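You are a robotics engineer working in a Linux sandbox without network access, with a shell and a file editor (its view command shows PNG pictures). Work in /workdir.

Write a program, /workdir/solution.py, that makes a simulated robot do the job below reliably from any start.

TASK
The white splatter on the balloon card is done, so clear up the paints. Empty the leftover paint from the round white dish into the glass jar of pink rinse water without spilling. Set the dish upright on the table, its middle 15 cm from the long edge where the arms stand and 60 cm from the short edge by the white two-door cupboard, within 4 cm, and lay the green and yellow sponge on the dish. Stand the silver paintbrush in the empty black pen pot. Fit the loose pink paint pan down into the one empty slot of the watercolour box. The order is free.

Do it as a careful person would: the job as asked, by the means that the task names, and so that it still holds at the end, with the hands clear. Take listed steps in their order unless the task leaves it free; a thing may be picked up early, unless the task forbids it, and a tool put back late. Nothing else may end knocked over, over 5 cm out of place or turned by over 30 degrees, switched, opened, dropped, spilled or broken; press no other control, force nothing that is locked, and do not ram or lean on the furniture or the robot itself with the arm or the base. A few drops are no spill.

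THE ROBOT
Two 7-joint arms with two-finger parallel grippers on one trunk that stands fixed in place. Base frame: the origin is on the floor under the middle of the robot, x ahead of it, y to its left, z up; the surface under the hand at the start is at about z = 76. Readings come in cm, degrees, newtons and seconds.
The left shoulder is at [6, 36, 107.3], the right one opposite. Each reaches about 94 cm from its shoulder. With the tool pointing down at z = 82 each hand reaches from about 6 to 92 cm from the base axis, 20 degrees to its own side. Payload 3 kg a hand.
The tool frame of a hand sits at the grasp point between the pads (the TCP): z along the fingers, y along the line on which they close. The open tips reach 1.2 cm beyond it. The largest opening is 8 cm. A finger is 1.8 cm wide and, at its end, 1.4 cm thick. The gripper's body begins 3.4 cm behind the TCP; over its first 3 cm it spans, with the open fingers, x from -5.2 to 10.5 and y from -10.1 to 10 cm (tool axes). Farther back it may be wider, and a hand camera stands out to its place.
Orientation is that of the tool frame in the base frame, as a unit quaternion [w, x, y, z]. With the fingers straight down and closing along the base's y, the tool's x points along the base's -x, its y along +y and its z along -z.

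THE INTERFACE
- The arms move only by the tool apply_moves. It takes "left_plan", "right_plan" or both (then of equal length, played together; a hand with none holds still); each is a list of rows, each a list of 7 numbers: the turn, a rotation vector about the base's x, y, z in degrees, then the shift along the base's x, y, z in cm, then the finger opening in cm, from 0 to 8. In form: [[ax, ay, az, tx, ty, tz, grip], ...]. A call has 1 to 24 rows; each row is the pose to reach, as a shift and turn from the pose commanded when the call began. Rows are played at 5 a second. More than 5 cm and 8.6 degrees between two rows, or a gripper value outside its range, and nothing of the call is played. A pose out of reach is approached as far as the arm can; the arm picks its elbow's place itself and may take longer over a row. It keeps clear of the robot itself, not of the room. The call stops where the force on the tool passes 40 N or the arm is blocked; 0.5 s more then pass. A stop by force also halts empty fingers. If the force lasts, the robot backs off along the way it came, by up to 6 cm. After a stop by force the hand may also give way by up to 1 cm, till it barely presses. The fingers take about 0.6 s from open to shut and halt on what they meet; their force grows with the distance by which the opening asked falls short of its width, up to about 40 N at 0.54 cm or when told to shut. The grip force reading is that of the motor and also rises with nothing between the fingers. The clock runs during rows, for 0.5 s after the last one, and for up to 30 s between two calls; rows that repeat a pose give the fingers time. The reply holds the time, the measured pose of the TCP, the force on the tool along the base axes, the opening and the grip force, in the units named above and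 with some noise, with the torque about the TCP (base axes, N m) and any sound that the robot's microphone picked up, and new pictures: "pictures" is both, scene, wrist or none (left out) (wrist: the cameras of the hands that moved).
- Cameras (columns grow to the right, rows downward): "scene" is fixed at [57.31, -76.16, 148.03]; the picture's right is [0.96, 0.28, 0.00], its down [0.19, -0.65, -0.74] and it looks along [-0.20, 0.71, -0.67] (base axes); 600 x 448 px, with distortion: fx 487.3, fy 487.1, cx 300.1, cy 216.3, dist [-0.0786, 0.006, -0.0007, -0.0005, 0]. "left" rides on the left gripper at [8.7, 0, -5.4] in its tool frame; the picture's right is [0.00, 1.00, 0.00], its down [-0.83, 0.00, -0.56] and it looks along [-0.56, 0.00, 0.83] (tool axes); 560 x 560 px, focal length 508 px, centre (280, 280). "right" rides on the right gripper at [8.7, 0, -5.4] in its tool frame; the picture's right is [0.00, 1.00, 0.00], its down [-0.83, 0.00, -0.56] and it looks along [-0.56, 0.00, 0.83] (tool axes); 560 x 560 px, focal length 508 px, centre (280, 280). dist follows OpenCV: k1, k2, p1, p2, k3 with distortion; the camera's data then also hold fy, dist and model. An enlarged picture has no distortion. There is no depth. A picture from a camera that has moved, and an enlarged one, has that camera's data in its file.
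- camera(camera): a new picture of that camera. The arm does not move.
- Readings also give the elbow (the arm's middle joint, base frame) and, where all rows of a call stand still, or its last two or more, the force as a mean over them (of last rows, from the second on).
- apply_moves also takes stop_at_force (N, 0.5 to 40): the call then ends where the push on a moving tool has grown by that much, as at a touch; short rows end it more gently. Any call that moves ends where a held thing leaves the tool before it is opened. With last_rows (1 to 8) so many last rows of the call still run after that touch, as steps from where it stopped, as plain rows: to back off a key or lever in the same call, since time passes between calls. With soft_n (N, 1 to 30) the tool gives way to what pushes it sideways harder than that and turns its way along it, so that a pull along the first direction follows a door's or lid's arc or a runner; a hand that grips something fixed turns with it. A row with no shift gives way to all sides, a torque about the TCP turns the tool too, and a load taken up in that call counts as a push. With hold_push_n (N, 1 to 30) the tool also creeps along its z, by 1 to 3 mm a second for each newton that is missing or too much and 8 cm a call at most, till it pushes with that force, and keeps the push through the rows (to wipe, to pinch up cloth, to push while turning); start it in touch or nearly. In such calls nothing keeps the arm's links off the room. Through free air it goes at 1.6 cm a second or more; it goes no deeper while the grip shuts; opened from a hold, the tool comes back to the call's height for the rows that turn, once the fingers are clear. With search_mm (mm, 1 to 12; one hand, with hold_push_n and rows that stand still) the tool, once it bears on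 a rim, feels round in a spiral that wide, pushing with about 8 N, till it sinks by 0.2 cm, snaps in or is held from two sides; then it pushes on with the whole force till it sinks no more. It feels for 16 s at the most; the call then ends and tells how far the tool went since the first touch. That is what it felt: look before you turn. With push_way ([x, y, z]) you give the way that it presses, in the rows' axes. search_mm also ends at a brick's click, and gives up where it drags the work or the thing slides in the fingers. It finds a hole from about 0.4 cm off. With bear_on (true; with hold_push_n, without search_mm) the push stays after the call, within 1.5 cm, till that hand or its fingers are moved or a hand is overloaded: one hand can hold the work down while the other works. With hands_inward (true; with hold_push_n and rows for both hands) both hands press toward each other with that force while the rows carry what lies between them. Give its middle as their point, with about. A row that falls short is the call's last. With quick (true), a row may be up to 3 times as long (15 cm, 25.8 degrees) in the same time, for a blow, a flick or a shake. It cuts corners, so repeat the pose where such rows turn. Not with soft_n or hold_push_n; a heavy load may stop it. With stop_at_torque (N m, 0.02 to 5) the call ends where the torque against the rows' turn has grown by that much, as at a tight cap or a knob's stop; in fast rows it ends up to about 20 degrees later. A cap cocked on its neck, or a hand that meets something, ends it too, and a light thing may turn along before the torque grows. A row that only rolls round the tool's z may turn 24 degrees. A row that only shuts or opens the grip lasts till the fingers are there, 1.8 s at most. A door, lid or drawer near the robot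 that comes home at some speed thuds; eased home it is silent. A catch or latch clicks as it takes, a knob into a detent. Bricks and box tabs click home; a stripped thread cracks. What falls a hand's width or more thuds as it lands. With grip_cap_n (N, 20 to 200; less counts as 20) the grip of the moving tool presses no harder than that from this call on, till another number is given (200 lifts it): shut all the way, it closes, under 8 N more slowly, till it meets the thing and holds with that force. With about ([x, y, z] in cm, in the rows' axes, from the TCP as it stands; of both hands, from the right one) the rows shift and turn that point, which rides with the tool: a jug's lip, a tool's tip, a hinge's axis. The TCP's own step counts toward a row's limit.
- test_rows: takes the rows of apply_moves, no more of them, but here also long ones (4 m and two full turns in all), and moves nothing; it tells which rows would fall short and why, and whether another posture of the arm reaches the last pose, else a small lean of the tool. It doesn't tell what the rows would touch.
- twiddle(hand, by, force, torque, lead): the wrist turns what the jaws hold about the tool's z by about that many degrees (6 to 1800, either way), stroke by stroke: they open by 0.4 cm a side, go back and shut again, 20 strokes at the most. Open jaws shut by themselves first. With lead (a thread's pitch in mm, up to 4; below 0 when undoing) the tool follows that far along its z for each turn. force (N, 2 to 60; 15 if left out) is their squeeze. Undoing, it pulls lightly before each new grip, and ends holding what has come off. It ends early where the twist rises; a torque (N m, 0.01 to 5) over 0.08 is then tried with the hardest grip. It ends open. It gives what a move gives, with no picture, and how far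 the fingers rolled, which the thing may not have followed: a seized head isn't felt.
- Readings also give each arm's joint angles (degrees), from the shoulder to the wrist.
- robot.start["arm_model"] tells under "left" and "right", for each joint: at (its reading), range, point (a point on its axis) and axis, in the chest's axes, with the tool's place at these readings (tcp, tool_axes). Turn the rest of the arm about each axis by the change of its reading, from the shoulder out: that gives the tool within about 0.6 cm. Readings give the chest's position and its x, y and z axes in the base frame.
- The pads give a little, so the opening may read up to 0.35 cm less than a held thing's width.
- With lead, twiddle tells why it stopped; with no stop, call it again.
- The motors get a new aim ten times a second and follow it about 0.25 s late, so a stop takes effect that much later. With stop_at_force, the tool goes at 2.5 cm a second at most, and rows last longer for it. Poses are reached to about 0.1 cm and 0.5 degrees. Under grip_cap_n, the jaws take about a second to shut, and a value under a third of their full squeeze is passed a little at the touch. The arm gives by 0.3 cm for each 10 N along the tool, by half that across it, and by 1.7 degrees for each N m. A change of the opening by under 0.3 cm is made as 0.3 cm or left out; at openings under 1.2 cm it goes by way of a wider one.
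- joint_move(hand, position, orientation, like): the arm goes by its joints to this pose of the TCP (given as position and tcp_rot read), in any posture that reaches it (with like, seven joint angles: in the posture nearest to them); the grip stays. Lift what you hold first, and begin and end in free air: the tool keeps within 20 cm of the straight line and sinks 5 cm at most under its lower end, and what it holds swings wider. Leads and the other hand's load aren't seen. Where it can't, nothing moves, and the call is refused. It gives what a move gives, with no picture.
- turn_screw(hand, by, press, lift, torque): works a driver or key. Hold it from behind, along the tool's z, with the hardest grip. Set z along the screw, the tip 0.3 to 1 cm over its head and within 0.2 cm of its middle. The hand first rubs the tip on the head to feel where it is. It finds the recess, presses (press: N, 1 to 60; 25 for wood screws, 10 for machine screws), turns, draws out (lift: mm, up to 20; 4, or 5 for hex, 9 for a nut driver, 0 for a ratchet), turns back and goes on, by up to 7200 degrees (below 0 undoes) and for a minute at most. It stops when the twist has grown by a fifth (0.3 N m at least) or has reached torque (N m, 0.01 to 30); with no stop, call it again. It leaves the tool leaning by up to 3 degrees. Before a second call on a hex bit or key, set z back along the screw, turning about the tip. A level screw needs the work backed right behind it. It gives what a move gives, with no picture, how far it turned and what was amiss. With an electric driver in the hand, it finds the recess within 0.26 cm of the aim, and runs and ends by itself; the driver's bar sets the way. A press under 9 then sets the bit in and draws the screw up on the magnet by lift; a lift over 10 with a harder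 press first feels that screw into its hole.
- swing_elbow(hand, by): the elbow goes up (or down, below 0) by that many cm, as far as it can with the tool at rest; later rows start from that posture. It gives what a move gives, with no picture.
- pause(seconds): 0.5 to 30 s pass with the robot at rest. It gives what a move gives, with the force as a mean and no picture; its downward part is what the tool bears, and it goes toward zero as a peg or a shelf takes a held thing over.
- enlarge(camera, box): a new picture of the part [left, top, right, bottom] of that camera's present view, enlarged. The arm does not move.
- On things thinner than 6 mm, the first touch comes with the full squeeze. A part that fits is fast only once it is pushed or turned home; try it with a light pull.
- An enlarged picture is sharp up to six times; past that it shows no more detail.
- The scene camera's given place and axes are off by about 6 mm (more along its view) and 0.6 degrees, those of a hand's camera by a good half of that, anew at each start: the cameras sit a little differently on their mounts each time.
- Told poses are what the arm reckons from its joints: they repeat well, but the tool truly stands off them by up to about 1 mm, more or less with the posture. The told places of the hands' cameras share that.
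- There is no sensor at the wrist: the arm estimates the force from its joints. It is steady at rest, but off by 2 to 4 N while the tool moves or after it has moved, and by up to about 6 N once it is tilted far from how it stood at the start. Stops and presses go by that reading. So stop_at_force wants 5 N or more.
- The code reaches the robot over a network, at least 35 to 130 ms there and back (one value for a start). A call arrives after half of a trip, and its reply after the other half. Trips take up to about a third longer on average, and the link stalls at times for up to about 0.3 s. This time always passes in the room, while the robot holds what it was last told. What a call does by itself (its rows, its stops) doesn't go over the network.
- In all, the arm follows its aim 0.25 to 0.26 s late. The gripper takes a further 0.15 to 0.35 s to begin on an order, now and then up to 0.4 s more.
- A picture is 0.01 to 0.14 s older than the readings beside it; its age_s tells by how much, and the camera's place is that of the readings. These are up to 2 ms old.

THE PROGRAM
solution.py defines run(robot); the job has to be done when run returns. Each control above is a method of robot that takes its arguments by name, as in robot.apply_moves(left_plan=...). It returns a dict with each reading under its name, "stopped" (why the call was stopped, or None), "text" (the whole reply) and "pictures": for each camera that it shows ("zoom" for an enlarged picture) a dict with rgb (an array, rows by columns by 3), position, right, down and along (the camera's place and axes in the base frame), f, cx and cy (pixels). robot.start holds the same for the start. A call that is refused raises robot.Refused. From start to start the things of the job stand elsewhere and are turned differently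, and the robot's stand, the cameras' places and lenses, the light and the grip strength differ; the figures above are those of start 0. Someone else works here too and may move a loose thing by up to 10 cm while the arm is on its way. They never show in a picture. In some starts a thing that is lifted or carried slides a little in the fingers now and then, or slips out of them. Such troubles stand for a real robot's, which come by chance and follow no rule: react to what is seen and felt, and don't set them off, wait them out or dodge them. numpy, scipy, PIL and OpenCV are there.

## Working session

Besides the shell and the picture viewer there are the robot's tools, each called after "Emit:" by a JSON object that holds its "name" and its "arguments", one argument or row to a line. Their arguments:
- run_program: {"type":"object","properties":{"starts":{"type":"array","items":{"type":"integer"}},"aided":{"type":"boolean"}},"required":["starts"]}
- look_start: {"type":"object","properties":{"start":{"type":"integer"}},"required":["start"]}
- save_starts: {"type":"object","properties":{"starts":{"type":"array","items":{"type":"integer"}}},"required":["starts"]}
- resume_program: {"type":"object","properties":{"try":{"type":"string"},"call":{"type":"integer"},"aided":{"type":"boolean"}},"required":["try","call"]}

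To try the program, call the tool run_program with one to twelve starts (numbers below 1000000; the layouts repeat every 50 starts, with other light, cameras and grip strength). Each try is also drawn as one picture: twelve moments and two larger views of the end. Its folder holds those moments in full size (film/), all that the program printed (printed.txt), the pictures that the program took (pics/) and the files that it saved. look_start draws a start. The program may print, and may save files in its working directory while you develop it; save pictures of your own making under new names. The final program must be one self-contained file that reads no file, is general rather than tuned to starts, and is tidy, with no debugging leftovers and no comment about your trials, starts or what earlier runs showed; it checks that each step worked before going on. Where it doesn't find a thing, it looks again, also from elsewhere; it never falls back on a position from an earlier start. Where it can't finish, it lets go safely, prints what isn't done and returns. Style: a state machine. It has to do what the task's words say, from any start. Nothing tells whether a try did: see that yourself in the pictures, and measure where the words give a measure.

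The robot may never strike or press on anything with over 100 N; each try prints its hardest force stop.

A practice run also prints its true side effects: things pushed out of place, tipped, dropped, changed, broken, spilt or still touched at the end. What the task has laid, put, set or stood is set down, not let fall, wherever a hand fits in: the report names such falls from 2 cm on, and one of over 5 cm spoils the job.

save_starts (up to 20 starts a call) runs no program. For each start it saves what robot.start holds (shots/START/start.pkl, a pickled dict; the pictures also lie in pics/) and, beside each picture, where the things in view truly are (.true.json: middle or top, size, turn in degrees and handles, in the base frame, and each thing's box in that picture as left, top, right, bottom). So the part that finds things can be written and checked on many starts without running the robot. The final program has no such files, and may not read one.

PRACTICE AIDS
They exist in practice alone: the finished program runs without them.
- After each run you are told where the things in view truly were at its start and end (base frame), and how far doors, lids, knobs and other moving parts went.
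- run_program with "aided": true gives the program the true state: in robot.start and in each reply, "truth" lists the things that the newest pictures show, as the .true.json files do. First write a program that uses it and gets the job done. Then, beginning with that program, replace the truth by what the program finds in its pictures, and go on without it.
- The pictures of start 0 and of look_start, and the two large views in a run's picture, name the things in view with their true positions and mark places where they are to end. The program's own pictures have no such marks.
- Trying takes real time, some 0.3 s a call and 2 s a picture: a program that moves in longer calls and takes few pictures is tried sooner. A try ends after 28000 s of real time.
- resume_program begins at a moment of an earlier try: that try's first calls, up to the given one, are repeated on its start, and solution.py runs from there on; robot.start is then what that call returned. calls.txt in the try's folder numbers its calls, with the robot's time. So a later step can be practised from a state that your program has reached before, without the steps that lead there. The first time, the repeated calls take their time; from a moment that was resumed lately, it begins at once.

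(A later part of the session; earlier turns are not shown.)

```bash
cd /workdir && cat src/p3_motion.py
```

```text
# ======================================================================== motion

Route = namedtuple("Route", "cost poses note")
Plan = namedtuple("Plan", "cost arm joints route")

CAMERA_PITCH = 34.2
CAMERA = shift(8.7, 0, -5.4) @ turn(Y, -CAMERA_PITCH) @ turn(Z, 90)     # in the tool frame
# The hand and wrist as spheres (x, y, z, radius) in the tool frame.
HAND_SPHERES = np.array(
    [(x, y, -4.4, 1.0) for x in (-1, 1) for y in np.linspace(-9.3, 9.3, 7)]
    + [(0, y, -8, 2.4) for y in (-8, -4, 4, 8)]
    + [(-5.2, -1.4, -3.4, 0), (-5.2, 1.4, -3.4, 0), (-4.2, 0, -6.3, 1.4)]
    + [(9.2, 0, -5.4, 2.2), (6, 0, -7.3, 1.2), (0, -7, -12, 3.2), (0, 7, -12, 3.2)]
    + [(0, 0, -12.5, 4.8), (0, 0, -18, 5.2), (0, 0, -24, 5.2)])
# Joint angles of an idle arm: out to its side, with the hand's camera looking back over the table.
PARKED = {"left": (-100, 25, 2, 117, 36, 131, 22), "right": (-110, 26, 21, 123, 29, 133, 24)}


def leaning(lean, roll=0.0):
    """The tool pointing down, with its camera on the -x side; the fingers lean towards +x."""
    return turn(X, roll) @ turn(Y, 180 - lean)


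def backed(pose, by):
    return pose @ shift(z=-by)


def swing(start, end, yaw_turn):
    """Three poses that lead from start to end while turning by yaw_turn about the vertical."""
    unturned = turn(Z, -yaw_turn) @ end
    unturned[:3, 3] = place_of(end)
    poses = []
    for share in (1 / 3, 2 / 3, 1):
        pose = between(start, unturned, share)
        pose[:3, :3] = turn(Z, yaw_turn * share)[:3, :3] @ pose[:3, :3]
        poses.append(pose)
    return poses


def distance_to_link(points, start, end):
    along = (end - start)[:, None]
    offset = points - start[:, None]
    share = np.clip((offset * along).sum(-1) / (along * along).sum(-1), 0, 1)
    return np.linalg.norm(offset - share[..., None] * along, axis=-1)


def hand_clearance(tools, prisms, opening):
    """Least room that the hand leaves, for each of a stack of tool poses; the fingertips just have to fit."""
    def carried(points):
        return np.asarray(points) @ tools[:, :3, :3].transpose(0, 2, 1) + tools[:, None, :3, 3]

    middles = carried(HAND_SPHERES[:, :3])
    room = np.minimum(distance_to_prisms(middles, prisms), middles[..., 2] - TABLE_Z + 0.7) - HAND_SPHERES[:, 3]
    tips = carried([(x, side * (opening / 2 + 0.7), 0.5) for x in (-0.4, 0.4) for side in (-1, 1)])
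    return np.where(distance_to_prisms(tips, prisms).min(1) > 0.8, room.min(1), -1)


class Kinematics:
    """One arm's joints (radians), worked on for many postures at once."""

    def __init__(self, model, chest):
        self.zero = np.radians(model["at"])
        self.low, self.high = np.radians(model["range"]).T
        self.points = np.array(model["point"]) + chest
        self.axes = np.array(model["axis"]) / np.linalg.norm(model["axis"], axis=1)[:, None]
        self.cross = np.array([np.cross(np.eye(3), axis) for axis in self.axes])
        self.tool = shift(*(np.array(model["tcp"]) + chest))
        self.tool[:3, :3] = Rotation.from_matrix(np.array(model["tool_axes"]).T).as_matrix()

    def forward(self, joints):
        """Tool poses, and a point and the direction of each joint's axis."""
        rotation, offset = np.tile(np.eye(3), (len(joints), 1, 1)), np.zeros((len(joints), 3))
        points, axes = [], []
        for point, axis, cross, angle in zip(self.points, self.axes, self.cross, (joints - self.zero).T):
            points.append(rotation @ point + offset)
            axes.append(rotation @ axis)
            angle = angle[:, None, None]
            rotation = rotation @ (np.eye(3) + np.sin(angle) * cross + (1 - np.cos(angle)) * (cross @ cross))
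            offset = points[-1] - rotation @ point
        moved = np.tile(np.eye(4), (len(joints), 1, 1))
        moved[:, :3, :3], moved[:, :3, 3] = rotation, offset
        return moved @ self.tool, np.stack(points, 1), np.stack(axes, 1)

    def solve(self, joints, goals, rounds):
        """Least-motion steps towards the goals; gives the postures and which of them got there."""
        lever = 30.0
        for _ in range(rounds):
            tools, points, axes = self.forward(joints)
            twist = Rotation.from_matrix(goals[:, :3, :3] @ tools[:, :3, :3].transpose(0, 2, 1)).as_rotvec()
            error = np.hstack([(goals[:, :3, 3] - tools[:, :3, 3]) / lever, twist])
            size = np.linalg.norm(error, axis=1)
            error *= np.minimum(1, 0.5 / (size + 1e-9))[:, None]
            rates = np.concatenate([np.cross(axes, tools[:, None, :3, 3] - points) / lever, axes], 2)
            weights = np.linalg.solve(rates.transpose(0, 2, 1) @ rates + 1e-3 * np.eye(6), error[..., None])
            joints = np.clip(joints + (rates @ weights)[..., 0], self.low + 0.04, self.high - 0.04)
        return joints, size * lever < 0.3

    def margin(self, joints):
        """Degrees to the nearest joint limit, or to an elbow that leaves only a centimetre of reach."""
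        to_limit = np.degrees(np.minimum(joints - self.low, self.high - joints)).min(1)
        return np.minimum(to_limit, np.degrees(joints[:, 3]) - 46)

    def links(self, joints):
        """The column, upper arm and forearm as (start, end, radius)."""
        points = self.forward(joints)[1]
        shoulder, elbow, wrist = points[:, 0], points[:, 3], points[:, 5]
        return [(shoulder - 30 * Z, shoulder, 7.5), (shoulder, elbow, 7.0), (elbow, wrist, 5.0)]

    def clearance(self, joints, prisms, opening, other_links):
        """Least room between this arm and the room, itself and the other arm."""
        tools, points, axes = self.forward(joints)
        elbow, wrist = points[:, 3], points[:, 5]
        forearm = np.stack([wrist + 8 * axes[:, 5]] + [wrist + k * (elbow - wrist) for k in (0, .25, .5, .75, 1)], 1)
        hand = HAND_SPHERES[:, :3] @ tools[:, :3, :3].transpose(0, 2, 1) + tools[:, None, :3, 3]
        column, upper_arm, own_forearm = self.links(joints)
        rooms = [hand_clearance(tools, prisms, opening),
                 np.minimum(distance_to_prisms(forearm, prisms), forearm[..., 2] - TABLE_Z).min(1) - 7]
        for start, end, radius in [column, upper_arm, *other_links]:
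            rooms.append((distance_to_link(hand, start, end) - HAND_SPHERES[:, 3]).min(1) - radius)
        for start, end, radius in [column, *other_links]:
            rooms.append(distance_to_link(forearm, start, end).min(1) - radius - 6.5)
        start, end, radius = own_forearm
        rooms.append((distance_to_link(hand[:, :-3], start, end) - HAND_SPHERES[:-3, 3]).min(1) - radius + 2)
        return np.min(rooms, 0)

    def seeds(self, goals, random):
        """Varied elbow-up postures that face the goals."""
        count = len(goals)
        reach = goals[:, :2, 3] - self.points[0, :2]
        heading = np.arctan2(reach[:, 1], reach[:, 0]) * self.axes[0, 2]
        sideways = random.uniform(-0.9, 0.9, count)
        return np.stack([heading + sideways, random.uniform(-0.4, 0.8, count), -sideways,
                         random.uniform(1.3, 2.6, count), random.normal(0, 1.0, count),
                         random.uniform(0.3, 1.8, count), random.uniform(-3.3, 1.7, count)], 1)


class Link:
    """The robot, with its latest readings."""

    def __init__(self, robot):
        self.robot, self.reply = robot, robot.start

    def call(self, control, **arguments):
        try:
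            reply = getattr(self.robot, control)(**arguments)
        except self.robot.Refused as refusal:
            raise Refusal(f"{control} was refused: {refusal}") from None
        if "left_position" in reply:
            self.reply = reply
        return reply


class Arm:
    def __init__(self, link, name):
        self.link, self.name = link, name
        self.kinematics = Kinematics(link.reply["arm_model"][name], np.array(link.reply["chest position"]))
        self.opening = 8.0
        self.dazzled = False        # its camera has given a picture that was much overexposed
        self.parked = np.radians(PARKED[name])

    def reading(self, what):
        return np.array(self.link.reply[f"{self.name}_{what}"], float)

    @property
    def pose(self):
        pose = shift(*self.reading("position"))
        pose[:3, :3] = Rotation.from_quat(np.roll(self.reading("tcp_rot"), -1)).as_matrix()
        return pose

    @property
    def joints(self):
        return np.radians(self.reading("joint angles"))

    @property
    def gap(self):
        return float(self.reading("finger_gap"))

    def rows(self, poses):
        here, rows, twist = self.pose, [], np.zeros(3)
        for pose in poses:
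            short = Rotation.from_matrix(pose[:3, :3] @ here[:3, :3].T).as_rotvec(degrees=True)
            long_way = short * (1 - 360 / max(np.linalg.norm(short), 1e-6))
            twist = short if np.linalg.norm(short - twist) <= np.linalg.norm(long_way - twist) else long_way
            rows.append([*twist.tolist(), *(place_of(pose) - place_of(here)).tolist(), self.opening])
        return rows

    def play(self, poses, **options):
        return self.link.call("apply_moves", **{f"{self.name}_plan": self.rows(poses)}, pictures="none", **options)

    def follow(self, poses, step=3.5, swivel=7.5, ease=False, **options):
        """Go through the poses in rows of at most step and swivel; gives why it was stopped, or None."""
        path = [self.pose, *poses]
        lengths = [max(far / step, angle / swivel, 1e-3) for far, angle in map(difference, path, path[1:])]
        marks = np.concatenate([[0], np.cumsum(lengths)])
        calls = int(np.ceil(marks[-1] / (15 if ease else 23)))
        count = int(np.ceil(marks[-1] / calls * (1.5 if ease else 1)))
        shares = np.arange(1, count + 1) / count
        if ease:
            shares = shares * shares * (3 - 2 * shares)
        for call in range(calls):
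            stations = np.interp((call + shares) / calls * marks[-1], marks, np.arange(len(path)))
            legs = np.minimum(stations.astype(int), len(poses) - 1)
            rows = [between(path[leg], path[leg + 1], station - leg) for leg, station in zip(legs, stations)]
            stopped = self.play(rows + rows[-1:], **options)["stopped"]
            if stopped:
                return stopped
            far, angle = difference(self.pose, rows[-1])
            if far > 1.0 or angle > 4:
                return "the pose is out of reach"
        return None

    def move(self, poses, **options):
        stopped = self.follow(poses, **options)
        if stopped:
            raise Setback(f"the {self.name} arm was stopped: {stopped}")

    def can_follow(self, poses):
        path = [between(a, b, share) for a, b in zip([self.pose, *poses], poses) for share in (0.5, 1)]
        reply = self.link.call("test_rows", **{f"{self.name}_plan": self.rows(path)})
        return not any("fall short" in key for key in reply)

    def set_fingers(self, opening, **options):
        self.opening = float(opening)
        for _ in range(2):
            if not self.play([self.pose] * 4, **options)["stopped"]:
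                break

    def go_to_joints(self, goal):
        """Follow a straight line in joint space, in legs short enough to keep to it; False if refused."""
        start = self.joints
        legs = int(np.abs((goal - start) * (1, 1, 1, 1, .7, .7, .4)).max() / np.radians(45)) + 1
        for joints in np.linspace(start, goal, legs + 1)[1:]:
            tool = self.kinematics.forward(joints[None])[0][0]
            orientation = np.roll(Rotation.from_matrix(tool[:3, :3]).as_quat(), 1)
            try:
                stopped = self.link.call("joint_move", hand=self.name, position=place_of(tool).tolist(),
                                         orientation=orientation.tolist(), like=np.degrees(joints).tolist())["stopped"]
            except Refusal:
                return False
            if stopped:
                raise Setback(f"the {self.name} arm was stopped: {stopped}")
        return True


class Planner:
    """Picks, among candidate tool routes, those that an arm can follow with the most room."""

    def __init__(self, arms):
        self.arms = arms
        self.random = np.random.default_rng(0)

    def other(self, arm):
        return next(other for other in self.arms if other is not arm)

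    def other_links(self, arm, joints):
        kinematics = self.other(arm).kinematics
        tool = kinematics.forward(joints[None])[0]
        hand = tool[:, :3, 3] - 7 * tool[:, :3, 2]
        links = [(start, end, radius + 3) for start, end, radius in kinematics.links(joints[None])]
        return links + [(hand, hand - 15 * tool[:, :3, 2], 11.0)]

    def choose(self, routes, prisms, opening, arm=None, from_here=False):
        """Plans, best first. With from_here the routes begin at the arm's present posture."""
        poses = np.array([route.poses for route in routes])
        room = hand_clearance(poses.reshape(-1, 4, 4), prisms, opening).reshape(len(poses), -1)
        room = room[:, int(from_here):].min(1)
        costs = np.array([route.cost for route in routes])
        order = np.argsort(costs + self.crowding(room) + self.random.uniform(0, 3, len(room)))
        order = order[room[order] > 0.3]
        plans = []
        for first in range(0, min(len(order), 1200), 200):
            batch = order[first:first + 200]
            for candidate in [arm] if arm else self.arms:
                tried = batch if from_here else np.repeat(batch, max(3, 300 // len(batch)))
                for index, joints, cost in zip(*self.rehearse(candidate, poses[tried], prisms, opening, from_here)):
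                    plans.append(Plan(cost + costs[tried[index]], candidate, joints, routes[tried[index]]))
            if plans and min(plan.cost for plan in plans) < 4 + first / 100:
                break
        best = {}
        for plan in sorted(plans, key=lambda plan: plan.cost):
            best.setdefault((plan.arm.name, id(plan.route)), plan)
        return list(best.values())

    @staticmethod
    def crowding(room):
        return 6 * np.maximum(0, 1 - room / 2.5) ** 2 + 1.5 * np.maximum(0, 1 - room / 6)

    def rehearse(self, arm, poses, prisms, opening, from_here):
        """Track each route as the arm would; gives the indices, first postures and costs of those that work."""
        kinematics = arm.kinematics
        other_links = self.other_links(arm, self.other(arm).parked)
        if from_here:
            first, alive = np.tile(arm.joints, (len(poses), 1)), np.arange(len(poses))
            room, margin = np.full(len(poses), np.inf), np.full(len(poses), np.inf)
        else:
            second = poses[:, min(1, poses.shape[1] - 1)]
            first = kinematics.solve(kinematics.seeds(second, self.random), second, 30)[0]
            first, reached = kinematics.solve(first, poses[:, 0], 7)
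            room, margin = kinematics.clearance(first, prisms, opening, other_links), kinematics.margin(first)
            alive = np.flatnonzero(reached & (margin > 4) & (room > 1))
        joints, motion = first.copy(), np.zeros(len(poses))
        least_margin = np.minimum(2.5, kinematics.margin(first) - 1.5)
        for leg in range(poses.shape[1] - 1):
            if not len(alive):
                break
            start, end = poses[:, leg], poses[:, leg + 1]
            twist = Rotation.from_matrix(end[:, :3, :3] @ start[:, :3, :3].transpose(0, 2, 1)).as_rotvec()
            way = end[:, :3, 3] - start[:, :3, 3]
            steps = int(max(np.linalg.norm(way[alive], axis=1).max() / 6,
                            np.linalg.norm(twist[alive], axis=1).max() / 0.25)) + 1
            for share in np.arange(1, steps + 1) / steps:
                goals = start[alive]
                goals[:, :3, :3] = Rotation.from_rotvec(twist[alive] * share).as_matrix() @ goals[:, :3, :3]
                goals[:, :3, 3] += way[alive] * share
                moved, reached = kinematics.solve(joints[alive], goals, 4)
                motion[alive] += np.abs(moved - joints[alive]).max(1)
                joints[alive] = moved
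                margin[alive] = np.minimum(margin[alive], kinematics.margin(moved))
                room[alive] = np.minimum(room[alive], kinematics.clearance(moved, prisms, opening, other_links))
                alive = alive[reached & (margin > least_margin)[alive] & (room[alive] > 0.3)]
                if not len(alive):
                    break
        costs = (self.crowding(room) + 5 * np.maximum(0, 1 - margin / 22) ** 2 + 0.15 * motion
                 + 0.25 * np.abs(first - arm.joints).max(1) + 0.3 * np.abs(first[:, 2]) + 4 * arm.dazzled)
        return alive, first[alive], costs[alive]

    def ways(self, arm, goal, prisms):
        """Chains of postures that take an empty hand to the goal high over the table, short ones first."""
        kinematics, start = arm.kinematics, arm.joints
        other_links = self.other_links(arm, self.other(arm).joints)

        def room(postures):
            over_things = hand_clearance(raised(kinematics.forward(postures)[0], -11), [], 8.0)
            return np.minimum(kinematics.clearance(postures, prisms, 8.0, other_links), over_things)

        shares = np.linspace(0, 1, 14)[:, None]
        at_start, at_goal = np.minimum(room(np.array([start, goal])) - 0.5, 3.0)
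        needed = np.interp(np.linspace(0, 1, 3 * len(shares)), (0, .15, .3, .7, .85, 1),
                           (at_start, at_start, 2, 2, at_goal, at_goal))
        for spread in (0, 0.15, 0.25, 0.35, 0.5, 0.5, 0.7, 0.7):
            chains = np.tile(np.linspace(start, goal, 4), (40 if spread else 1, 1, 1))
            chains[:, 1:3] += spread * (self.random.normal(0, 0.8, (len(chains), 1, 7)) - (0, 0.6, 0, 0, 0, 0, 0)
                                        + self.random.normal(0, 0.5, (len(chains), 2, 7)))
            chains[:, 1:3] = np.clip(chains[:, 1:3], kinematics.low + 0.1, kinematics.high - 0.1)
            postures = chains[:, :3, None] + shares * np.diff(chains, axis=1)[:, :, None]
            free = (room(postures.reshape(-1, 7)).reshape(len(chains), -1) >= needed).all(1)
            lengths = np.linalg.norm(np.diff(chains, axis=1), axis=2).sum(1)
            for index in sorted(np.flatnonzero(free), key=lengths.__getitem__)[:2]:
                yield chains[index, 1:] if spread else [goal]

    def travel(self, arm, goal, prisms):
        """Bring an empty hand to a posture; tells whether it got there."""
        for retry in range(3):
            if np.abs(goal - arm.joints).max() < 0.02:
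                return True
            way = next(islice(self.ways(arm, goal, prisms), retry, None), None)
            if way is None:
                return False
            if all(arm.go_to_joints(posture) for posture in way):
                return True
        return False
```

```bash
cd /workdir && sed -n 1,380p src/p4_job.py
```

```text
# ======================================================================== the job

# How a thing is handled: the finger openings before and in the grip, the finger gaps that mean it
# is held, the level on which it is carried, and where the hand's camera can see past it.
Handling = namedtuple("Handling", "opening squeeze gaps level window")
HANDLING = {
    "pan": Handling(7.6, 0.0, (3.0, 5.8), TABLE_Z + 7.5, (0.2, -0.2)),
    "dish": Handling(2.6, 0.0, (0.12, 0.9), TABLE_Z + 14, (0.0, -0.27)),
    "sponge": Handling(8.0, 5.0, (4.5, 6.3), TABLE_Z + 14, (0.0, -0.25)),
    "brush": Handling(3.0, 0.0, (0.4, 1.5), TABLE_Z + 14, (0.29, 0.0)),
}
# A way to handle a thing: its pose at the start, the tool's pose on it, and its pose on the target.
Move = namedtuple("Move", "start grip end")

HOVER, CLOSE_UP, PRESS_OPENING = 14.0, 4.0, 3.0
# Points of the table to look down on, as (arm, x, y).
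SURVEY = [("left", 36, 50), ("left", 36, 14), ("left", 64, 24), ("right", 36, -24), ("right", 66, -14)]
SEARCH = SURVEY + [(None, x, y) for y in (-12, 12, 36, -36, 60) for x in (66, 48, 30)]
CORNER_SEARCH = [(side, x, y) for x, y in ((36, 50), (26, 62), (26, 42), (36, 74)) for side in ("left", "right")]
BRUSH_GRIP, BRUSH_LEAN, BRUSH_FOOT = 13.4, 26.0, 2.2
POUR_TILTS = (0, 14, 30, 48, 65, 82, 100)
ATTEMPTS, SETBACKS = 5, 25       # the most for one chore, and for the whole job
CHORES = {"pan": "fit the pink pan into its slot",
          "pour": "empty the dish into the jar",
          "dish": "set the dish at its place",
          "sponge": "lay the sponge on the dish",
          "brush": "stand the brush in the pot"}


def grips_of(name, place):
    """Ways to take a thing that lies at place, as (cost, its pose, the tool's pose on it)."""
    if name == "pan":
        for flip, crosswise, lean in product((0, 180), (0, 90), (25, 30, 19, 34, 8, -5)):
            grip = turn(Z, crosswise) @ frame(-0.012 * lean, 0, 0, 180) @ leaning(-lean)
            cost = abs(lean - 25) / 6 + crosswise / 60
            yield cost, place @ turn(Z, flip), raised(grip, 0.55 - lowest_fingertip(grip, 0))
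    elif name == "dish":
        for yaw, side in product(range(0, 360, 20), (-1, 1)):
            grip = shift(0, 4.0 * side, 2.55) @ leaning(3, -DISH_WALL_SLOPE * side)
            yield 0, frame(*place_of(place), yaw), grip
    elif name == "sponge":
        for flip, lean in product((0, 180), (0, -12, -24, 10)):
            yield abs(lean + 3) / 15, place @ turn(Z, flip), shift(z=2.3) @ leaning(lean)
    else:
        for lean, roll, floor in product((10, 0, 17), (0, -15, 15), (0, BOX_HEIGHT)):
            tool = place @ frame(BRUSH_GRIP, 0, 0, 180) @ leaning(lean, roll)
            tool = raised(tool, max(0.0, TABLE_Z + floor + 0.12 - lowest_fingertip(tool, 3.0)))
            if difference(tool, place @ shift(BRUSH_GRIP))[0] < 0.95:
                yield abs(lean - 10) / 12 + abs(roll) / 10 + floor, place, inverse(place) @ tool


def lies_flat(pose):
    return pose[2, 3] < TABLE_Z + 1 and not is_leaning(pose)


def lowest_fingertip(tool, opening):
    return carry(tool, list(product((-0.9, 0.9), (-opening / 2 - 1, opening / 2 + 1), (1.2,))))[:, 2].min()


def sighting(tool, point, window):
    """The tool, shifted on its level so that its camera has the point in the window."""
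    camera = tool @ CAMERA
    ray = camera[:3, :3] @ (*window, 1)
    hit = place_of(camera) + ray * (point[2] - camera[2, 3]) / min(ray[2], -0.3)
    return shift(*(point - hit)[:2]) @ tool


def transfers(name, move, target, sight_z):
    """Routes that lift a held thing, swing it to where its camera sees the target, and bring it over."""
    end = target @ shift(*-move.end[:2, 3]) @ move.end
    lifted, above = (at_height(pose, HANDLING[name].level) @ move.grip for pose in (move.start, end))
    lookout = sighting(above, place_of(at_height(target, sight_z)), HANDLING[name].window)
    least = wrap(yaw_of(end) - yaw_of(move.start))
    for yaw_turn in (least, least - np.copysign(360, least)):
        if abs(yaw_turn) < 270:
            yield abs(yaw_turn) / 200, [lifted, *swing(lifted, lookout, yaw_turn), above]


def routes_onto(name, start, grip, target, ends, sight_z=TABLE_Z):
    """Routes that put a held thing down at one of the ends, given as (cost, pose in the target's frame)."""
    for cost, end in ends:
        move = Move(start, grip, end)
        for turning, poses in transfers(name, move, target, sight_z):
            there = target @ end @ grip
            yield Route(cost + turning, [*poses, there, backed(there, 8)], move)


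def any_yaw(z=0.0):
    return [(0, frame(0, 0, z, yaw)) for yaw in range(0, 360, 20)]


def pouring(spout, tilt):
    """The dish tilted over a jar; spout is the middle of the jar's mouth, with x towards the lip."""
    sine, cosine = np.sin(np.radians(tilt)), np.cos(np.radians(tilt))
    lip = shift(-0.3, 0, 1.3 + max(0.0, DISH_HEIGHT * cosine - 1.5 * sine, 0.03 * (tilt - 65)))
    return spout @ lip @ turn(Y, tilt) @ shift(-DISH_RADIUS, 0, -DISH_HEIGHT)


class Job:
    """The state machine. Each state is a method that gives the next state, or None at the end."""

    def __init__(self, robot):
        self.link = Link(robot)
        self.arms = {name: Arm(self.link, name) for name in ("left", "right")}
        self.planner = Planner(list(self.arms.values()))
        self.places, self.lost = {}, {}
        self.eyes = Eyes(self.link, self.places)
        self.done = set()
        self.counts = Counter()
        self.chore = "survey"
        self.arm = self.held = self.grip = self.watched = self.goal = None

    def run(self):
        state = self.survey
        while state:
            try:
                state = state()
            except Setback as setback:
                print(f"{self.chore}: {setback}")
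                state = self.recover if self.count("setback") <= SETBACKS + 2 else None
        for chore, words in CHORES.items():
            if chore not in self.done:
                print("Not done:", words)

    def count(self, *event):
        self.counts[event] += 1
        return self.counts[event]

    # ---- states

    def survey(self):
        self.need("corner")
        pictures = [self.overview(x, y, side) for side, x, y in SURVEY]
        for name in MODELS:
            if name != "brush" or "box" in self.places:
                self.eyes.scan(filter(None, pictures), name)
        return self.choose

    def choose(self):
        if "corner" not in self.places:
            return self.survey
        firsts = {"pan": self.take_pan, "pour": self.take_dish, "dish": self.take_dish,
                  "sponge": self.take_sponge, "brush": self.take_brush}
        needs = {"dish": "pour", "sponge": "dish"}
        for chore in CHORES:
            ready = chore not in needs or needs[chore] in self.done
            if ready and chore not in self.done and self.count(chore) <= ATTEMPTS:
                self.chore = chore
                return firsts[chore]
        self.chore = "inspect"
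        return self.inspect if self.count("inspect") <= 3 else self.park

    def take_pan(self):
        self.need("box")
        # A pan that is in the slot but has not passed the checks is pressed again and taken out by turns.
        if self.counts["insert",] and self.count("reseat") % 2 and self.sees("box", self.eyes.pan_is_in_slot, 26):
            return self.press_pan
        self.need("pan")
        return self.fit_pan if self.take("pan", self.pan_routes) else self.take_pan

    def fit_pan(self):
        self.bring_to("box", self.pan_routes)
        if not self.insert_pan():
            if self.count("jam") % 4 == 0:
                raise Setback("the pan does not go into the slot")
            return self.fit_pan
        self.let_go(6.6)
        return self.press_pan

    def press_pan(self):
        """Press the pan home along both its long sides, until the touch tells that it is level with the box."""
        plan = self.begin(self.planner.choose(list(self.press_routes()), self.obstacles("pan"), PRESS_OPENING))
        if not plan:
            raise Setback("no arm can reach the slot")
        if not self.look_at("box"):
            self.forget("box")
            raise Setback("the box is no longer where it was")
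        self.arm.set_fingers(PRESS_OPENING)
        slot = upright(self.places["box"], TABLE_Z + BOX_HEIGHT)
        touches = [slot @ shift(side) @ plan.route.note for side in (-1.2, 1.2)]
        if not any(max(self.press(touch, force) for touch in touches) < 0.3 for force in (12, 16, 22)):
            raise Setback("the pan is not down in its slot")
        self.arm.move([backed(self.arm.pose, HOVER)])
        return self.check_pan

    def check_pan(self):
        in_slot = self.eyes.pan_is_in_slot
        if not (in_slot(self.eyes.picture(self.arm)) or self.sees("box", in_slot, 26)):
            raise Setback("the pan is not in its slot")
        self.done.add("pan")
        return self.choose

    def take_dish(self):
        self.need("jar", "sponge")
        if not lies_flat(self.places["sponge"]) or not self.choose_goal():
            self.relay("sponge")
            if not self.choose_goal():
                raise Setback("there is no room at the dish's place")
        self.need("dish")
        if "pour" in self.done:
            return self.set_dish if self.take("dish", self.dish_routes) else self.take_dish
        return self.pour if self.take("dish", self.pour_routes) else self.take_dish

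    def pour(self):
        end = self.bring_to("jar", self.pour_routes).end
        spout = self.places["jar"] @ end
        poses = [pouring(spout, tilt) @ self.grip for tilt in POUR_TILTS]
        self.carry([at_height(pouring(spout, 0), HANDLING["dish"].level) @ self.grip, poses[0]])
        try:
            for pose in poses[1:]:
                if not self.stays("jar"):
                    return self.pour
                self.carry([pose], swivel=2.5, ease=False)
            self.link.call("pause", seconds=3)
        finally:
            nearest = int(np.argmin([difference(pose, self.arm.pose)[1] for pose in poses]))
            self.arm.follow(poses[nearest::-1], swivel=5)
        self.check_hold()
        self.done.add("pour")
        self.chore = "dish"
        return self.set_dish

    def set_dish(self):
        if not self.choose_goal():
            raise Setback("there is no room at the dish's place")
        self.put_down(self.dish_routes, self.goal)
        return self.check_dish

    def check_dish(self):
        picture = self.overview(*self.goal[:2, 3], self.arm.name, 28)
        if picture is None or not self.eyes.find(picture, "dish") or not self.is_at_goal("dish"):
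            raise Setback("the dish is not at its place")
        empty = self.eyes.dish_is_empty(picture) or self.sees("dish", self.eyes.dish_is_empty, 28)
        if not empty and self.count("pour again") == 1:
            self.done.remove("pour")
            raise Setback("paint is left in the dish")
        self.done.add("dish")
        return self.choose

    def take_sponge(self):
        self.need("dish", "sponge")
        self.confirm_dish()
        return self.lay_sponge if self.take("sponge", self.sponge_routes) else self.take_sponge

    def lay_sponge(self):
        end = self.bring_to("dish", self.sponge_routes).end
        self.confirm_dish()
        if not self.set_down(self.places["dish"] @ end, onto="dish"):
            return self.lay_sponge
        if not self.eyes.sponge_is_laid(self.eyes.picture(self.arm)):
            raise Setback("the sponge is not on the dish")
        self.done.add("sponge")
        return self.choose

    def take_brush(self):
        self.need("box", "pot")
        if "brush" in self.lost and self.sees("pot", self.eyes.pot_holds_brush):
            self.done.add("brush")
            return self.choose
        self.need("brush")
        return self.stand_brush if self.take("brush", self.brush_routes) else self.take_brush

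    def stand_brush(self):
        end = self.bring_to("pot", self.brush_routes).end
        place = self.places["pot"] @ end
        entry = shift(*(self.places["pot"] - place)[:2, 3], POT_HEIGHT - 1.5) @ place
        if not self.set_down(place, onto="pot", entry=entry):
            return self.stand_brush
        if not self.eyes.brush_is_stood(self.eyes.picture(self.arm)):
            raise Setback("the brush is not in the pot")
        self.done.add("brush")
        return self.choose

    def inspect(self):
        """Look once more at all that was done; what no longer holds is done again."""
        eyes = self.eyes
        checks = {"brush": ("pot", eyes.pot_holds_brush), "pan": ("box", eyes.pan_is_in_slot),
                  "sponge": ("dish", lambda picture: eyes.sponge_is_laid(picture) and self.is_at_goal("sponge"))}
        undone = [chore for chore, check in checks.items() if chore in self.done and not self.sees(*check)]
        for chore in undone:
            print(f"inspect: the {chore} is not where it was put")
            for name in ("sponge", "dish") if chore == "sponge" else (chore,):
                self.done.discard(name)
                self.forget(name)
        return self.choose if undone else self.park

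    def recover(self):
        """Set down what is held, lift the hand clear, and forget where the chore's thing was."""
        if self.held:
            self.link.call("pause", seconds=1)
            self.put_back()
        if self.arm:
            self.back_off()
        self.forget("dish" if self.chore == "pour" else self.chore)
        return self.choose if self.counts["setback",] < SETBACKS else self.park

    def park(self):
        for arm in self.arms.values():
            self.planner.travel(arm, arm.parked, self.obstacles())
        return None

    # ---- what is where

    def obstacles(self, but=None):
        corner, zones = (self.places["corner"], KEEP_OUT) if "corner" in self.places else (shift(), UNEXPLORED)
        prisms = [Prism(shift(*corner[:2, 3]) @ shift((x0 + x1) / 2, (y0 + y1) / 2), ((x1 - x0) / 2, (y1 - y0) / 2), 0,
                        TABLE_Z + z0, TABLE_Z + z1) for x0, x1, y0, y1, z0, z1 in zones]
        filled = "brush" in self.done or "brush" not in self.places
        shapes = {"jar": (shift(), (0, 0), JAR_RADIUS, JAR_HEIGHT),
                  "pot": (shift(), (0, 0), *((10, 22) if filled else (POT_RADIUS, POT_HEIGHT))),
                  "dish": (shift(), (0, 0), DISH_RADIUS, DISH_HEIGHT),
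                  "sponge": (shift(), np.divide(SPONGE_SIZE[:2], 2), 0, SPONGE_SIZE[2]),
                  "pan": (shift(), np.divide(PAN_SIZE[:2], 2), 0, PAN_SIZE[2]),
                  "brush": (shift(BRUSH_LENGTH / 2), (BRUSH_LENGTH / 2, 0), 0.5, 2.75),
                  "box": (shift(*BOX_MIDDLE), BOX_HALF, 0, BOX_HEIGHT - 0.3)}
        for name, (middle, half, radius, height) in shapes.items():
            if name in self.places and name != but and name not in self.done & {"pan", "brush"}:
                place = self.places[name]
                level = TABLE_Z if name == "box" else place[2, 3]
                prisms.append(Prism(upright(place @ middle), half, radius, TABLE_Z, level + height))
        return prisms

    def room_at(self, points, but):
        """Level distance from the points to the nearest thing."""
        points = np.column_stack([np.asarray(points)[:, :2], np.full(len(points), TABLE_Z + 0.1)])
        return distance_to_prisms(points, self.obstacles(but)).min()

    def is_at_goal(self, name):
        return apart(self.places[name], self.places["corner"] @ shift(*DISH_GOAL)) < 3.2

    def confirm_dish(self):
        if not self.is_at_goal("dish"):
            self.done.discard("dish")
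            raise Setback("the dish has been moved")

    def choose_goal(self):
        """Pick the spot nearest to the dish's place that has room for dish and sponge; False if none has."""
        middle = self.places["corner"] @ shift(*DISH_GOAL)
        for off, room in ((0, 6.2), (1.2, 6.2), (2.2, 6.2), (2.2, 4.8)):
            spots = [middle @ turn(Z, angle) @ shift(off) for angle in range(0, 360, 45)]
            rooms = [self.room_at([place_of(spot)], "dish") for spot in spots]
            if max(rooms) > room:
                self.goal = spots[int(np.argmax(rooms))]
                return True
        return False

    def free_spots(self, name, near):
        """Poses on the open table for a thing, clear of the dish's place, the nearest first."""
        corner = self.places["corner"]
        middle = shift(BRUSH_LENGTH / 2) if name == "brush" else shift()
        lying = shift(z=0.25) @ turn(Y, -1.5) if name == "brush" else shift()
        spots = [corner @ frame(x, y, 0, yaw) @ inverse(middle) @ lying
                 for x in range(12, 41, 4) for y in range(-96, -39, 4) for yaw in range(0, 360, 45)]
        spots.sort(key=lambda spot: apart(spot @ middle, near) + self.planner.random.uniform(0, 6))
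        goal = place_of(corner @ shift(*DISH_GOAL))
        for spot in spots:
            outline = carry(spot, np.outer(np.linspace(0, 2, 7), place_of(middle)))
            roomy = self.room_at(outline, name) > (3.5 if name == "brush" else 8)
            if roomy and outline[:, 0].min() > corner[0, 3] + 6 and np.linalg.norm(outline - goal, axis=1).min() > 12:
                yield spot

    # ---- looking

    def overview(self, x, y, side=None, distance=50.0):
        """A picture of a point of the table from above, or None if no hand gets there."""
        routes = []
        for yaw, tilt in product(range(0, 360, 30), (0, 10, -10, 20, 30)):
            camera = frame(x, y, TABLE_Z, yaw) @ leaning(tilt - CAMERA_PITCH) @ CAMERA
            camera[:3, 3] = (x, y, TABLE_Z) - distance * camera[:3, 2]
            routes.append(Route(abs(tilt) / 6, [camera @ inverse(CAMERA)], None))
        if not self.begin(self.planner.choose(routes, self.obstacles(), 8.0, self.arms.get(side))):
            return None
        if self.arm.name not in self.eyes.mounts:
            self.arm.set_fingers(3.5)
            self.eyes.calibrate(self.arm)
        if self.arm.opening < 8:
            self.arm.set_fingers(8.0)
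        return self.eyes.picture(self.arm)

    def sees(self, name, check, distance=46.0):
```

```bash
cd /workdir && sed -n 381,700p src/p4_job.py
```

```text
        """Whether a check holds over a thing: at the first look, to the other hand, or from a little farther."""
        for change_hands, farther in ((False, 0), (True, 0), (False, 9)):
            self.need(name)
            side = self.planner.other(self.arm).name if change_hands else None
            picture = self.overview(*self.places[name][:2, 3], side, distance + farther)
            if picture is not None and check(picture):
                return True
        return False

    def forget(self, name):
        if name in self.places:
            self.lost[name] = self.places.pop(name)

    def need(self, *names):
        """Search the table until these things are found, beginning where they were lost."""
        for name in names:
            spots = [(side, *self.lost[name][:2, 3]) for side in (None, *self.arms) if name in self.lost]
            for side, x, y in spots + (CORNER_SEARCH if name == "corner" else SEARCH):
                if name not in self.places:
                    self.eyes.scan(filter(None, [self.overview(x, y, side)]), name)
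            if name not in self.places:
                raise Setback(f"cannot find the {name}")

    def view(self):
        """A picture from the working hand, with what it holds covered."""
        picture = self.eyes.picture(self.arm)
        if self.held:
            picture.cover(carry(self.held_pose(), BODIES[self.held]))
        return picture

    def look_at(self, name):
        """Update a thing's place from the working hand's camera; tells whether it was seen."""
        picture = self.view()
        if name != "box":
            return self.eyes.find(picture, name)
        return self.eyes.find_slot(picture) or self.eyes.find(picture, "box") and self.eyes.find_slot(picture)

    def watch(self):
        """Take a new picture with the idle hand; gives the one before."""
        before, self.watched = self.watched, self.eyes.picture(self.planner.other(self.arm))
        self.watched.cover(carry(self.held_pose(), BODIES[self.held]))
        self.watched.cover_fingers(self.arm)
        return before

    def stays(self, target):
        """Whether the target, hidden from the working hand, is still in place as the idle hand sees it."""
        if self.eyes.has_stayed(target, self.watch(), self.watched) or self.count("alarm", target) > 3:
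            return True
        print(f"{self.chore}: the {target} may have been moved")
        return False

    # ---- routes

    def pan_routes(self, start, grip):
        by_its_ends = abs(grip[1, 1]) > 0.9 and grip[0, 2] > 0.2
        ends = [(0, shift(z=0.7))] if by_its_ends else []
        return routes_onto("pan", start, grip, self.places["box"], ends, TABLE_Z + BOX_HEIGHT)

    def press_routes(self):
        """Routes that bring the lowest edge of the fingertips onto the slot; the note is the tool's pose there."""
        for lean in (25, 30, 19, 34, 12):
            tool = turn(Z, 180) @ leaning(-lean) @ shift(0.9, 0, -1.2)
            touch = self.places["box"] @ tool
            yield Route(abs(lean - 25) / 6, [backed(touch, HOVER), touch], tool)

    def pour_routes(self, start, grip):
        jar = self.places["jar"]
        for yaw_turn in range(-120, 121, 30):
            end = frame(0, 0, JAR_HEIGHT, yaw_of(start) + yaw_turn - yaw_of(jar))
            tilted = [pouring(jar @ end, tilt) @ grip for tilt in POUR_TILTS[::2]]
            turning, poses = next(transfers("dish", Move(start, grip, end), jar, TABLE_Z + JAR_HEIGHT))
            poses[-1] = at_height(pouring(jar @ end, 0), HANDLING["dish"].level) @ grip
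            yield Route(turning, [*poses, *tilted], Move(start, grip, end))

    def dish_routes(self, start, grip):
        return routes_onto("dish", start, grip, self.goal, any_yaw())

    def sponge_routes(self, start, grip):
        return routes_onto("sponge", start, grip, self.places["dish"], any_yaw(DISH_HEIGHT), TABLE_Z + DISH_HEIGHT)

    def brush_routes(self, start, grip):
        standing = shift(-BRUSH_FOOT) @ turn(Y, BRUSH_LEAN - 90)
        ends = [(abs(roll) / 25, foot @ standing @ turn(X, roll))
                for _, foot in any_yaw(POT_FLOOR + 0.1) for roll in (0, -25, 25)]
        return routes_onto("brush", start, grip, self.places["pot"], ends, TABLE_Z + POT_HEIGHT)

    def plans_to_take(self, name, routes_from):
        routes = []
        for cost, start, grip in grips_of(name, self.places[name]):
            reach = [backed(start @ grip, HOVER), start @ grip]
            routes += [Route(cost + route.cost, reach + route.poses, route.note) for route in routes_from(start, grip)]
        return self.planner.choose(routes, self.obstacles(name), HANDLING[name].opening) if routes else []

    def route_from_here(self, routes_from):
        """The best route for the held thing that the arm can follow, or None."""
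        here = self.arm.pose
        routes = [route._replace(poses=[here, *route.poses]) for route in routes_from(self.held_pose(), self.grip)]
        plans = routes and self.planner.choose(routes, self.obstacles(self.held), self.arm.gap, self.arm, True)
        return next((plan.route for plan in plans[:8] if self.arm.can_follow(plan.route.poses[1:])), None)

    # ---- handling

    def begin(self, plans):
        """Bring an arm to the beginning of the best plan that it can follow, with the other arm parked."""
        for plan in plans[:6]:
            self.arm, other = plan.arm, self.planner.other(plan.arm)
            if (self.planner.travel(other, other.parked, self.obstacles())
                    and self.planner.travel(plan.arm, plan.joints, self.obstacles())
                    and (len(plan.route.poses) == 1 or plan.arm.can_follow(plan.route.poses[1:]))):
                return plan
        return None

    def take(self, name, routes_from, may_relay=True):
        """Pick a thing up in a grip that suits its route; False if it had to be laid elsewhere first."""
        handling = HANDLING[name]
        for _ in range(4):
            plan = self.begin(self.plans_to_take(name, routes_from))
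            if not plan:
                if not may_relay or self.count("relay", name) > 3:
                    raise Setback(f"no arm can handle the {name} where it lies")
                self.relay(name, routes_from)
                return False
            if self.arm.opening != handling.opening:
                self.arm.set_fingers(handling.opening)
            self.places[name] = plan.route.note.start
            grip = plan.route.note.grip
            if self.close_in(name, grip):
                break
        else:
            raise Setback(f"the {name} does not stay where it was seen")
        self.arm.set_fingers(handling.squeeze)
        self.link.call("pause", seconds=0.5)
        self.held, self.grip = name, grip
        self.carry([raised(self.arm.pose, 3)], step=0.8)
        self.check_hold()
        return True

    def close_in(self, name, grip):
        """Bring the open fingers round a thing, looking on the way; False if it is no longer there."""
        for distance, tolerance in ((CLOSE_UP, 2.5), (0.0, 1.2)):
            before = self.places[name]
            seen = self.look_at(name)
            far, angle = difference(before @ grip, self.places[name] @ grip)
            if not seen or far > tolerance or angle > 15:
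                print(f"{self.chore}: the {name} is not where it was seen")
                self.back_off()
                if not seen:
                    self.forget(name)
                    self.need(name)
                return False
            tool = self.places[name] @ grip
            if distance:
                self.arm.move([backed(tool, distance)], step=2.5)
        self.arm.follow([backed(tool, 2.5), tool], step=0.5, stop_at_force=8)
        if difference(self.arm.pose, tool)[0] > (1.0 if name == "sponge" else 0.45):
            raise Setback(f"the fingers do not get down round the {name}")
        return True

    def held_pose(self):
        return self.arm.pose @ inverse(self.grip)

    def holds(self):
        """Whether the thing is in the fingers; the soft sponge does not show in their gap."""
        low, high = HANDLING[self.held].gaps
        if not low < self.arm.gap < high:
            return False
        return self.held != "sponge" or self.eyes.sponge_is_held(self.arm, self.held_pose())

    def check_hold(self):
        """Make sure that the thing is still in the fingers, and see how it sits there."""
        if not self.holds():
            raise Setback(f"the {self.held} is not in the fingers")
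        if self.held in ("pan", "dish"):
            self.grip = inverse(self.eyes.find_held(self.arm, self.held, self.held_pose())) @ self.arm.pose

    def carry(self, poses, **pace):
        full = self.held == "dish" and "pour" not in self.done
        gentle = {"step": 1.0, "swivel": 4, "ease": True} if full else {"step": 2.5, "ease": True}
        self.arm.move(poses, **{**gentle, **pace})
        if self.arm.gap < HANDLING[self.held].gaps[0]:
            raise Setback(f"the {self.held} has slipped out")

    def bring_to(self, target, routes_from):
        """Carry the held thing to where the target is in sight, following the target if it has moved."""
        for _ in range(4):
            route = self.route_from_here(routes_from)
            if route is None:
                raise Setback(f"the {self.held} cannot be brought to the {target} in this grip")
            self.carry(route.poses[1:5])
            self.check_hold()
            self.watch()
            before = self.places[target]
            if not self.look_at(target):
                ray = (self.arm.pose @ CAMERA)[:3, :3] @ (*HANDLING[self.held].window, 1)
                self.carry([shift(*(-16 * ray)) @ self.arm.pose])
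                if not self.look_at(target):
                    self.forget(target)
                    raise Setback(f"the {target} is no longer where it was")
            elif apart(before, self.places[target]) < 1.2:
                return route.note
        raise Setback(f"the {target} does not stay where it was seen")

    def put_down(self, routes_from, spot):
        """Carry the held thing to a spot of the table and set it down there."""
        route = self.route_from_here(routes_from)
        if route is None:
            raise Setback(f"the {self.held} cannot be set down there in this grip")
        self.carry(route.poses[1:5])
        self.check_hold()
        self.set_down(spot @ route.note.end)

    def set_down(self, place, onto=None, entry=None):
        """Lower the held thing to place until it bears, and let go; False if what it goes onto has moved."""
        entry = raised(place, 5) if entry is None else entry
        self.carry([at_height(entry, HANDLING[self.held].level) @ self.grip])
        for pose in (entry, raised(place, 2)):
            if onto and not self.stays(onto):
                return False
            self.arm.move([pose @ self.grip], step=1.5, stop_at_force=10)
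        beyond = 0.3 if self.held == "sponge" else 1.4
        self.arm.follow([raised(place, -beyond) @ self.grip], step=0.15, stop_at_force=5)
        if onto and not self.stays(onto):
            return False
        self.places[self.held] = place
        self.let_go(HANDLING[self.held].opening)
        return True

    def let_go(self, opening):
        self.arm.set_fingers(opening)
        self.held = None
        self.arm.move([backed(self.arm.pose, 3)], step=0.6)
        self.arm.move([backed(self.arm.pose, HOVER - 3)])

    def back_off(self):
        """Take an empty hand up, clear of the things."""
        if self.arm.pose[2, 3] < TABLE_Z + HOVER:
            self.arm.follow([backed(self.arm.pose, 4)], step=1)
            self.arm.follow([at_height(self.arm.pose, TABLE_Z + HOVER + 2)])

    def put_back(self):
        """Set the held thing down on the table, where it was taken if it can be; else open the empty fingers."""
        name, was = self.held, self.places[self.held]
        free = lies_flat(was) and (name == "brush" or self.room_at([place_of(was)], name) > 5.5)
        ends = any_yaw() if name == "dish" else [(0, shift())]
        for spot in [was] * int(free) + list(islice(self.free_spots(name, self.held_pose()), 12)):
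            if not self.holds():
                break
            try:
                return self.put_down(lambda start, grip: routes_onto(name, start, grip, spot, ends), spot)
            except Setback as setback:
                print(f"putting the {name} back: {setback}")
                if not self.held:
                    return
        else:
            self.arm.follow([at_height(self.arm.pose, TABLE_Z + 1.5)], step=0.5, stop_at_force=6)
        self.places[name], self.held = self.held_pose(), None
        self.forget(name)
        self.arm.set_fingers(HANDLING[name].opening)

    def relay(self, name, onward=None):
        """Lay a thing on a free spot of the table, one from which it can be taken for its onward route."""
        was = self.places[name]
        for spot in islice(self.free_spots(name, shift(46, 0)), 25):
            def routes_from(start, grip):
                return routes_onto(name, start, grip, spot, [(0, shift())])

            self.places[name] = spot
            suitable = onward is None or self.plans_to_take(name, onward)
            self.places[name] = was
            if suitable and self.plans_to_take(name, routes_from):
                self.take(name, routes_from, may_relay=False)
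                self.put_down(routes_from, spot)
                return
        raise Setback(f"there is no spot to lay the {name} on")

    def insert_pan(self):
        """Dip one corner of the pan into the slot, slide it against the walls, and level it on the way down."""
        tilted = turn(Y, -7) @ turn(X, -4.2)
        self.carry([self.places["box"] @ shift(0.25, -0.25, 1.2) @ self.grip])
        self.check_hold()
        if not self.eyes.slot_has_stayed(self.view()):
            return False
        slot = self.places["box"]
        self.count("insert")
        self.arm.move([slot @ shift(0.25, -0.25, 0.8) @ tilted @ self.grip], step=0.4, swivel=2)
        path = [shift(0.25, -0.25, 0.03) @ tilted, shift(-0.17, 0.17, 0.03) @ tilted,
                shift(-0.1, 0.1, -0.22), shift(-0.05, 0.05, -0.42)]
        self.arm.follow([slot @ pose @ self.grip for pose in path], step=0.06, swivel=1, stop_at_force=10)
        self.check_hold()
        if self.held_pose()[2, 3] > slot[2, 3] - 0.2 or tilt_of(self.held_pose()) > 5:
            self.arm.move([raised(self.arm.pose, 1.5)], step=0.3)
            return False
        return True

    def press(self, touch, force):
        """Press with the fingertips down to a pose; gives how far above it they were held up."""
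        self.arm.move([raised(touch, 1.5)], step=2.5)
        self.arm.follow([raised(touch, -0.2)], step=0.2, stop_at_force=force)
        held_up = self.arm.pose[2, 3] - touch[2, 3]
        self.arm.move([raised(touch, 1.5)], step=1)
        return held_up


def run(robot):
    Job(robot).run()
```

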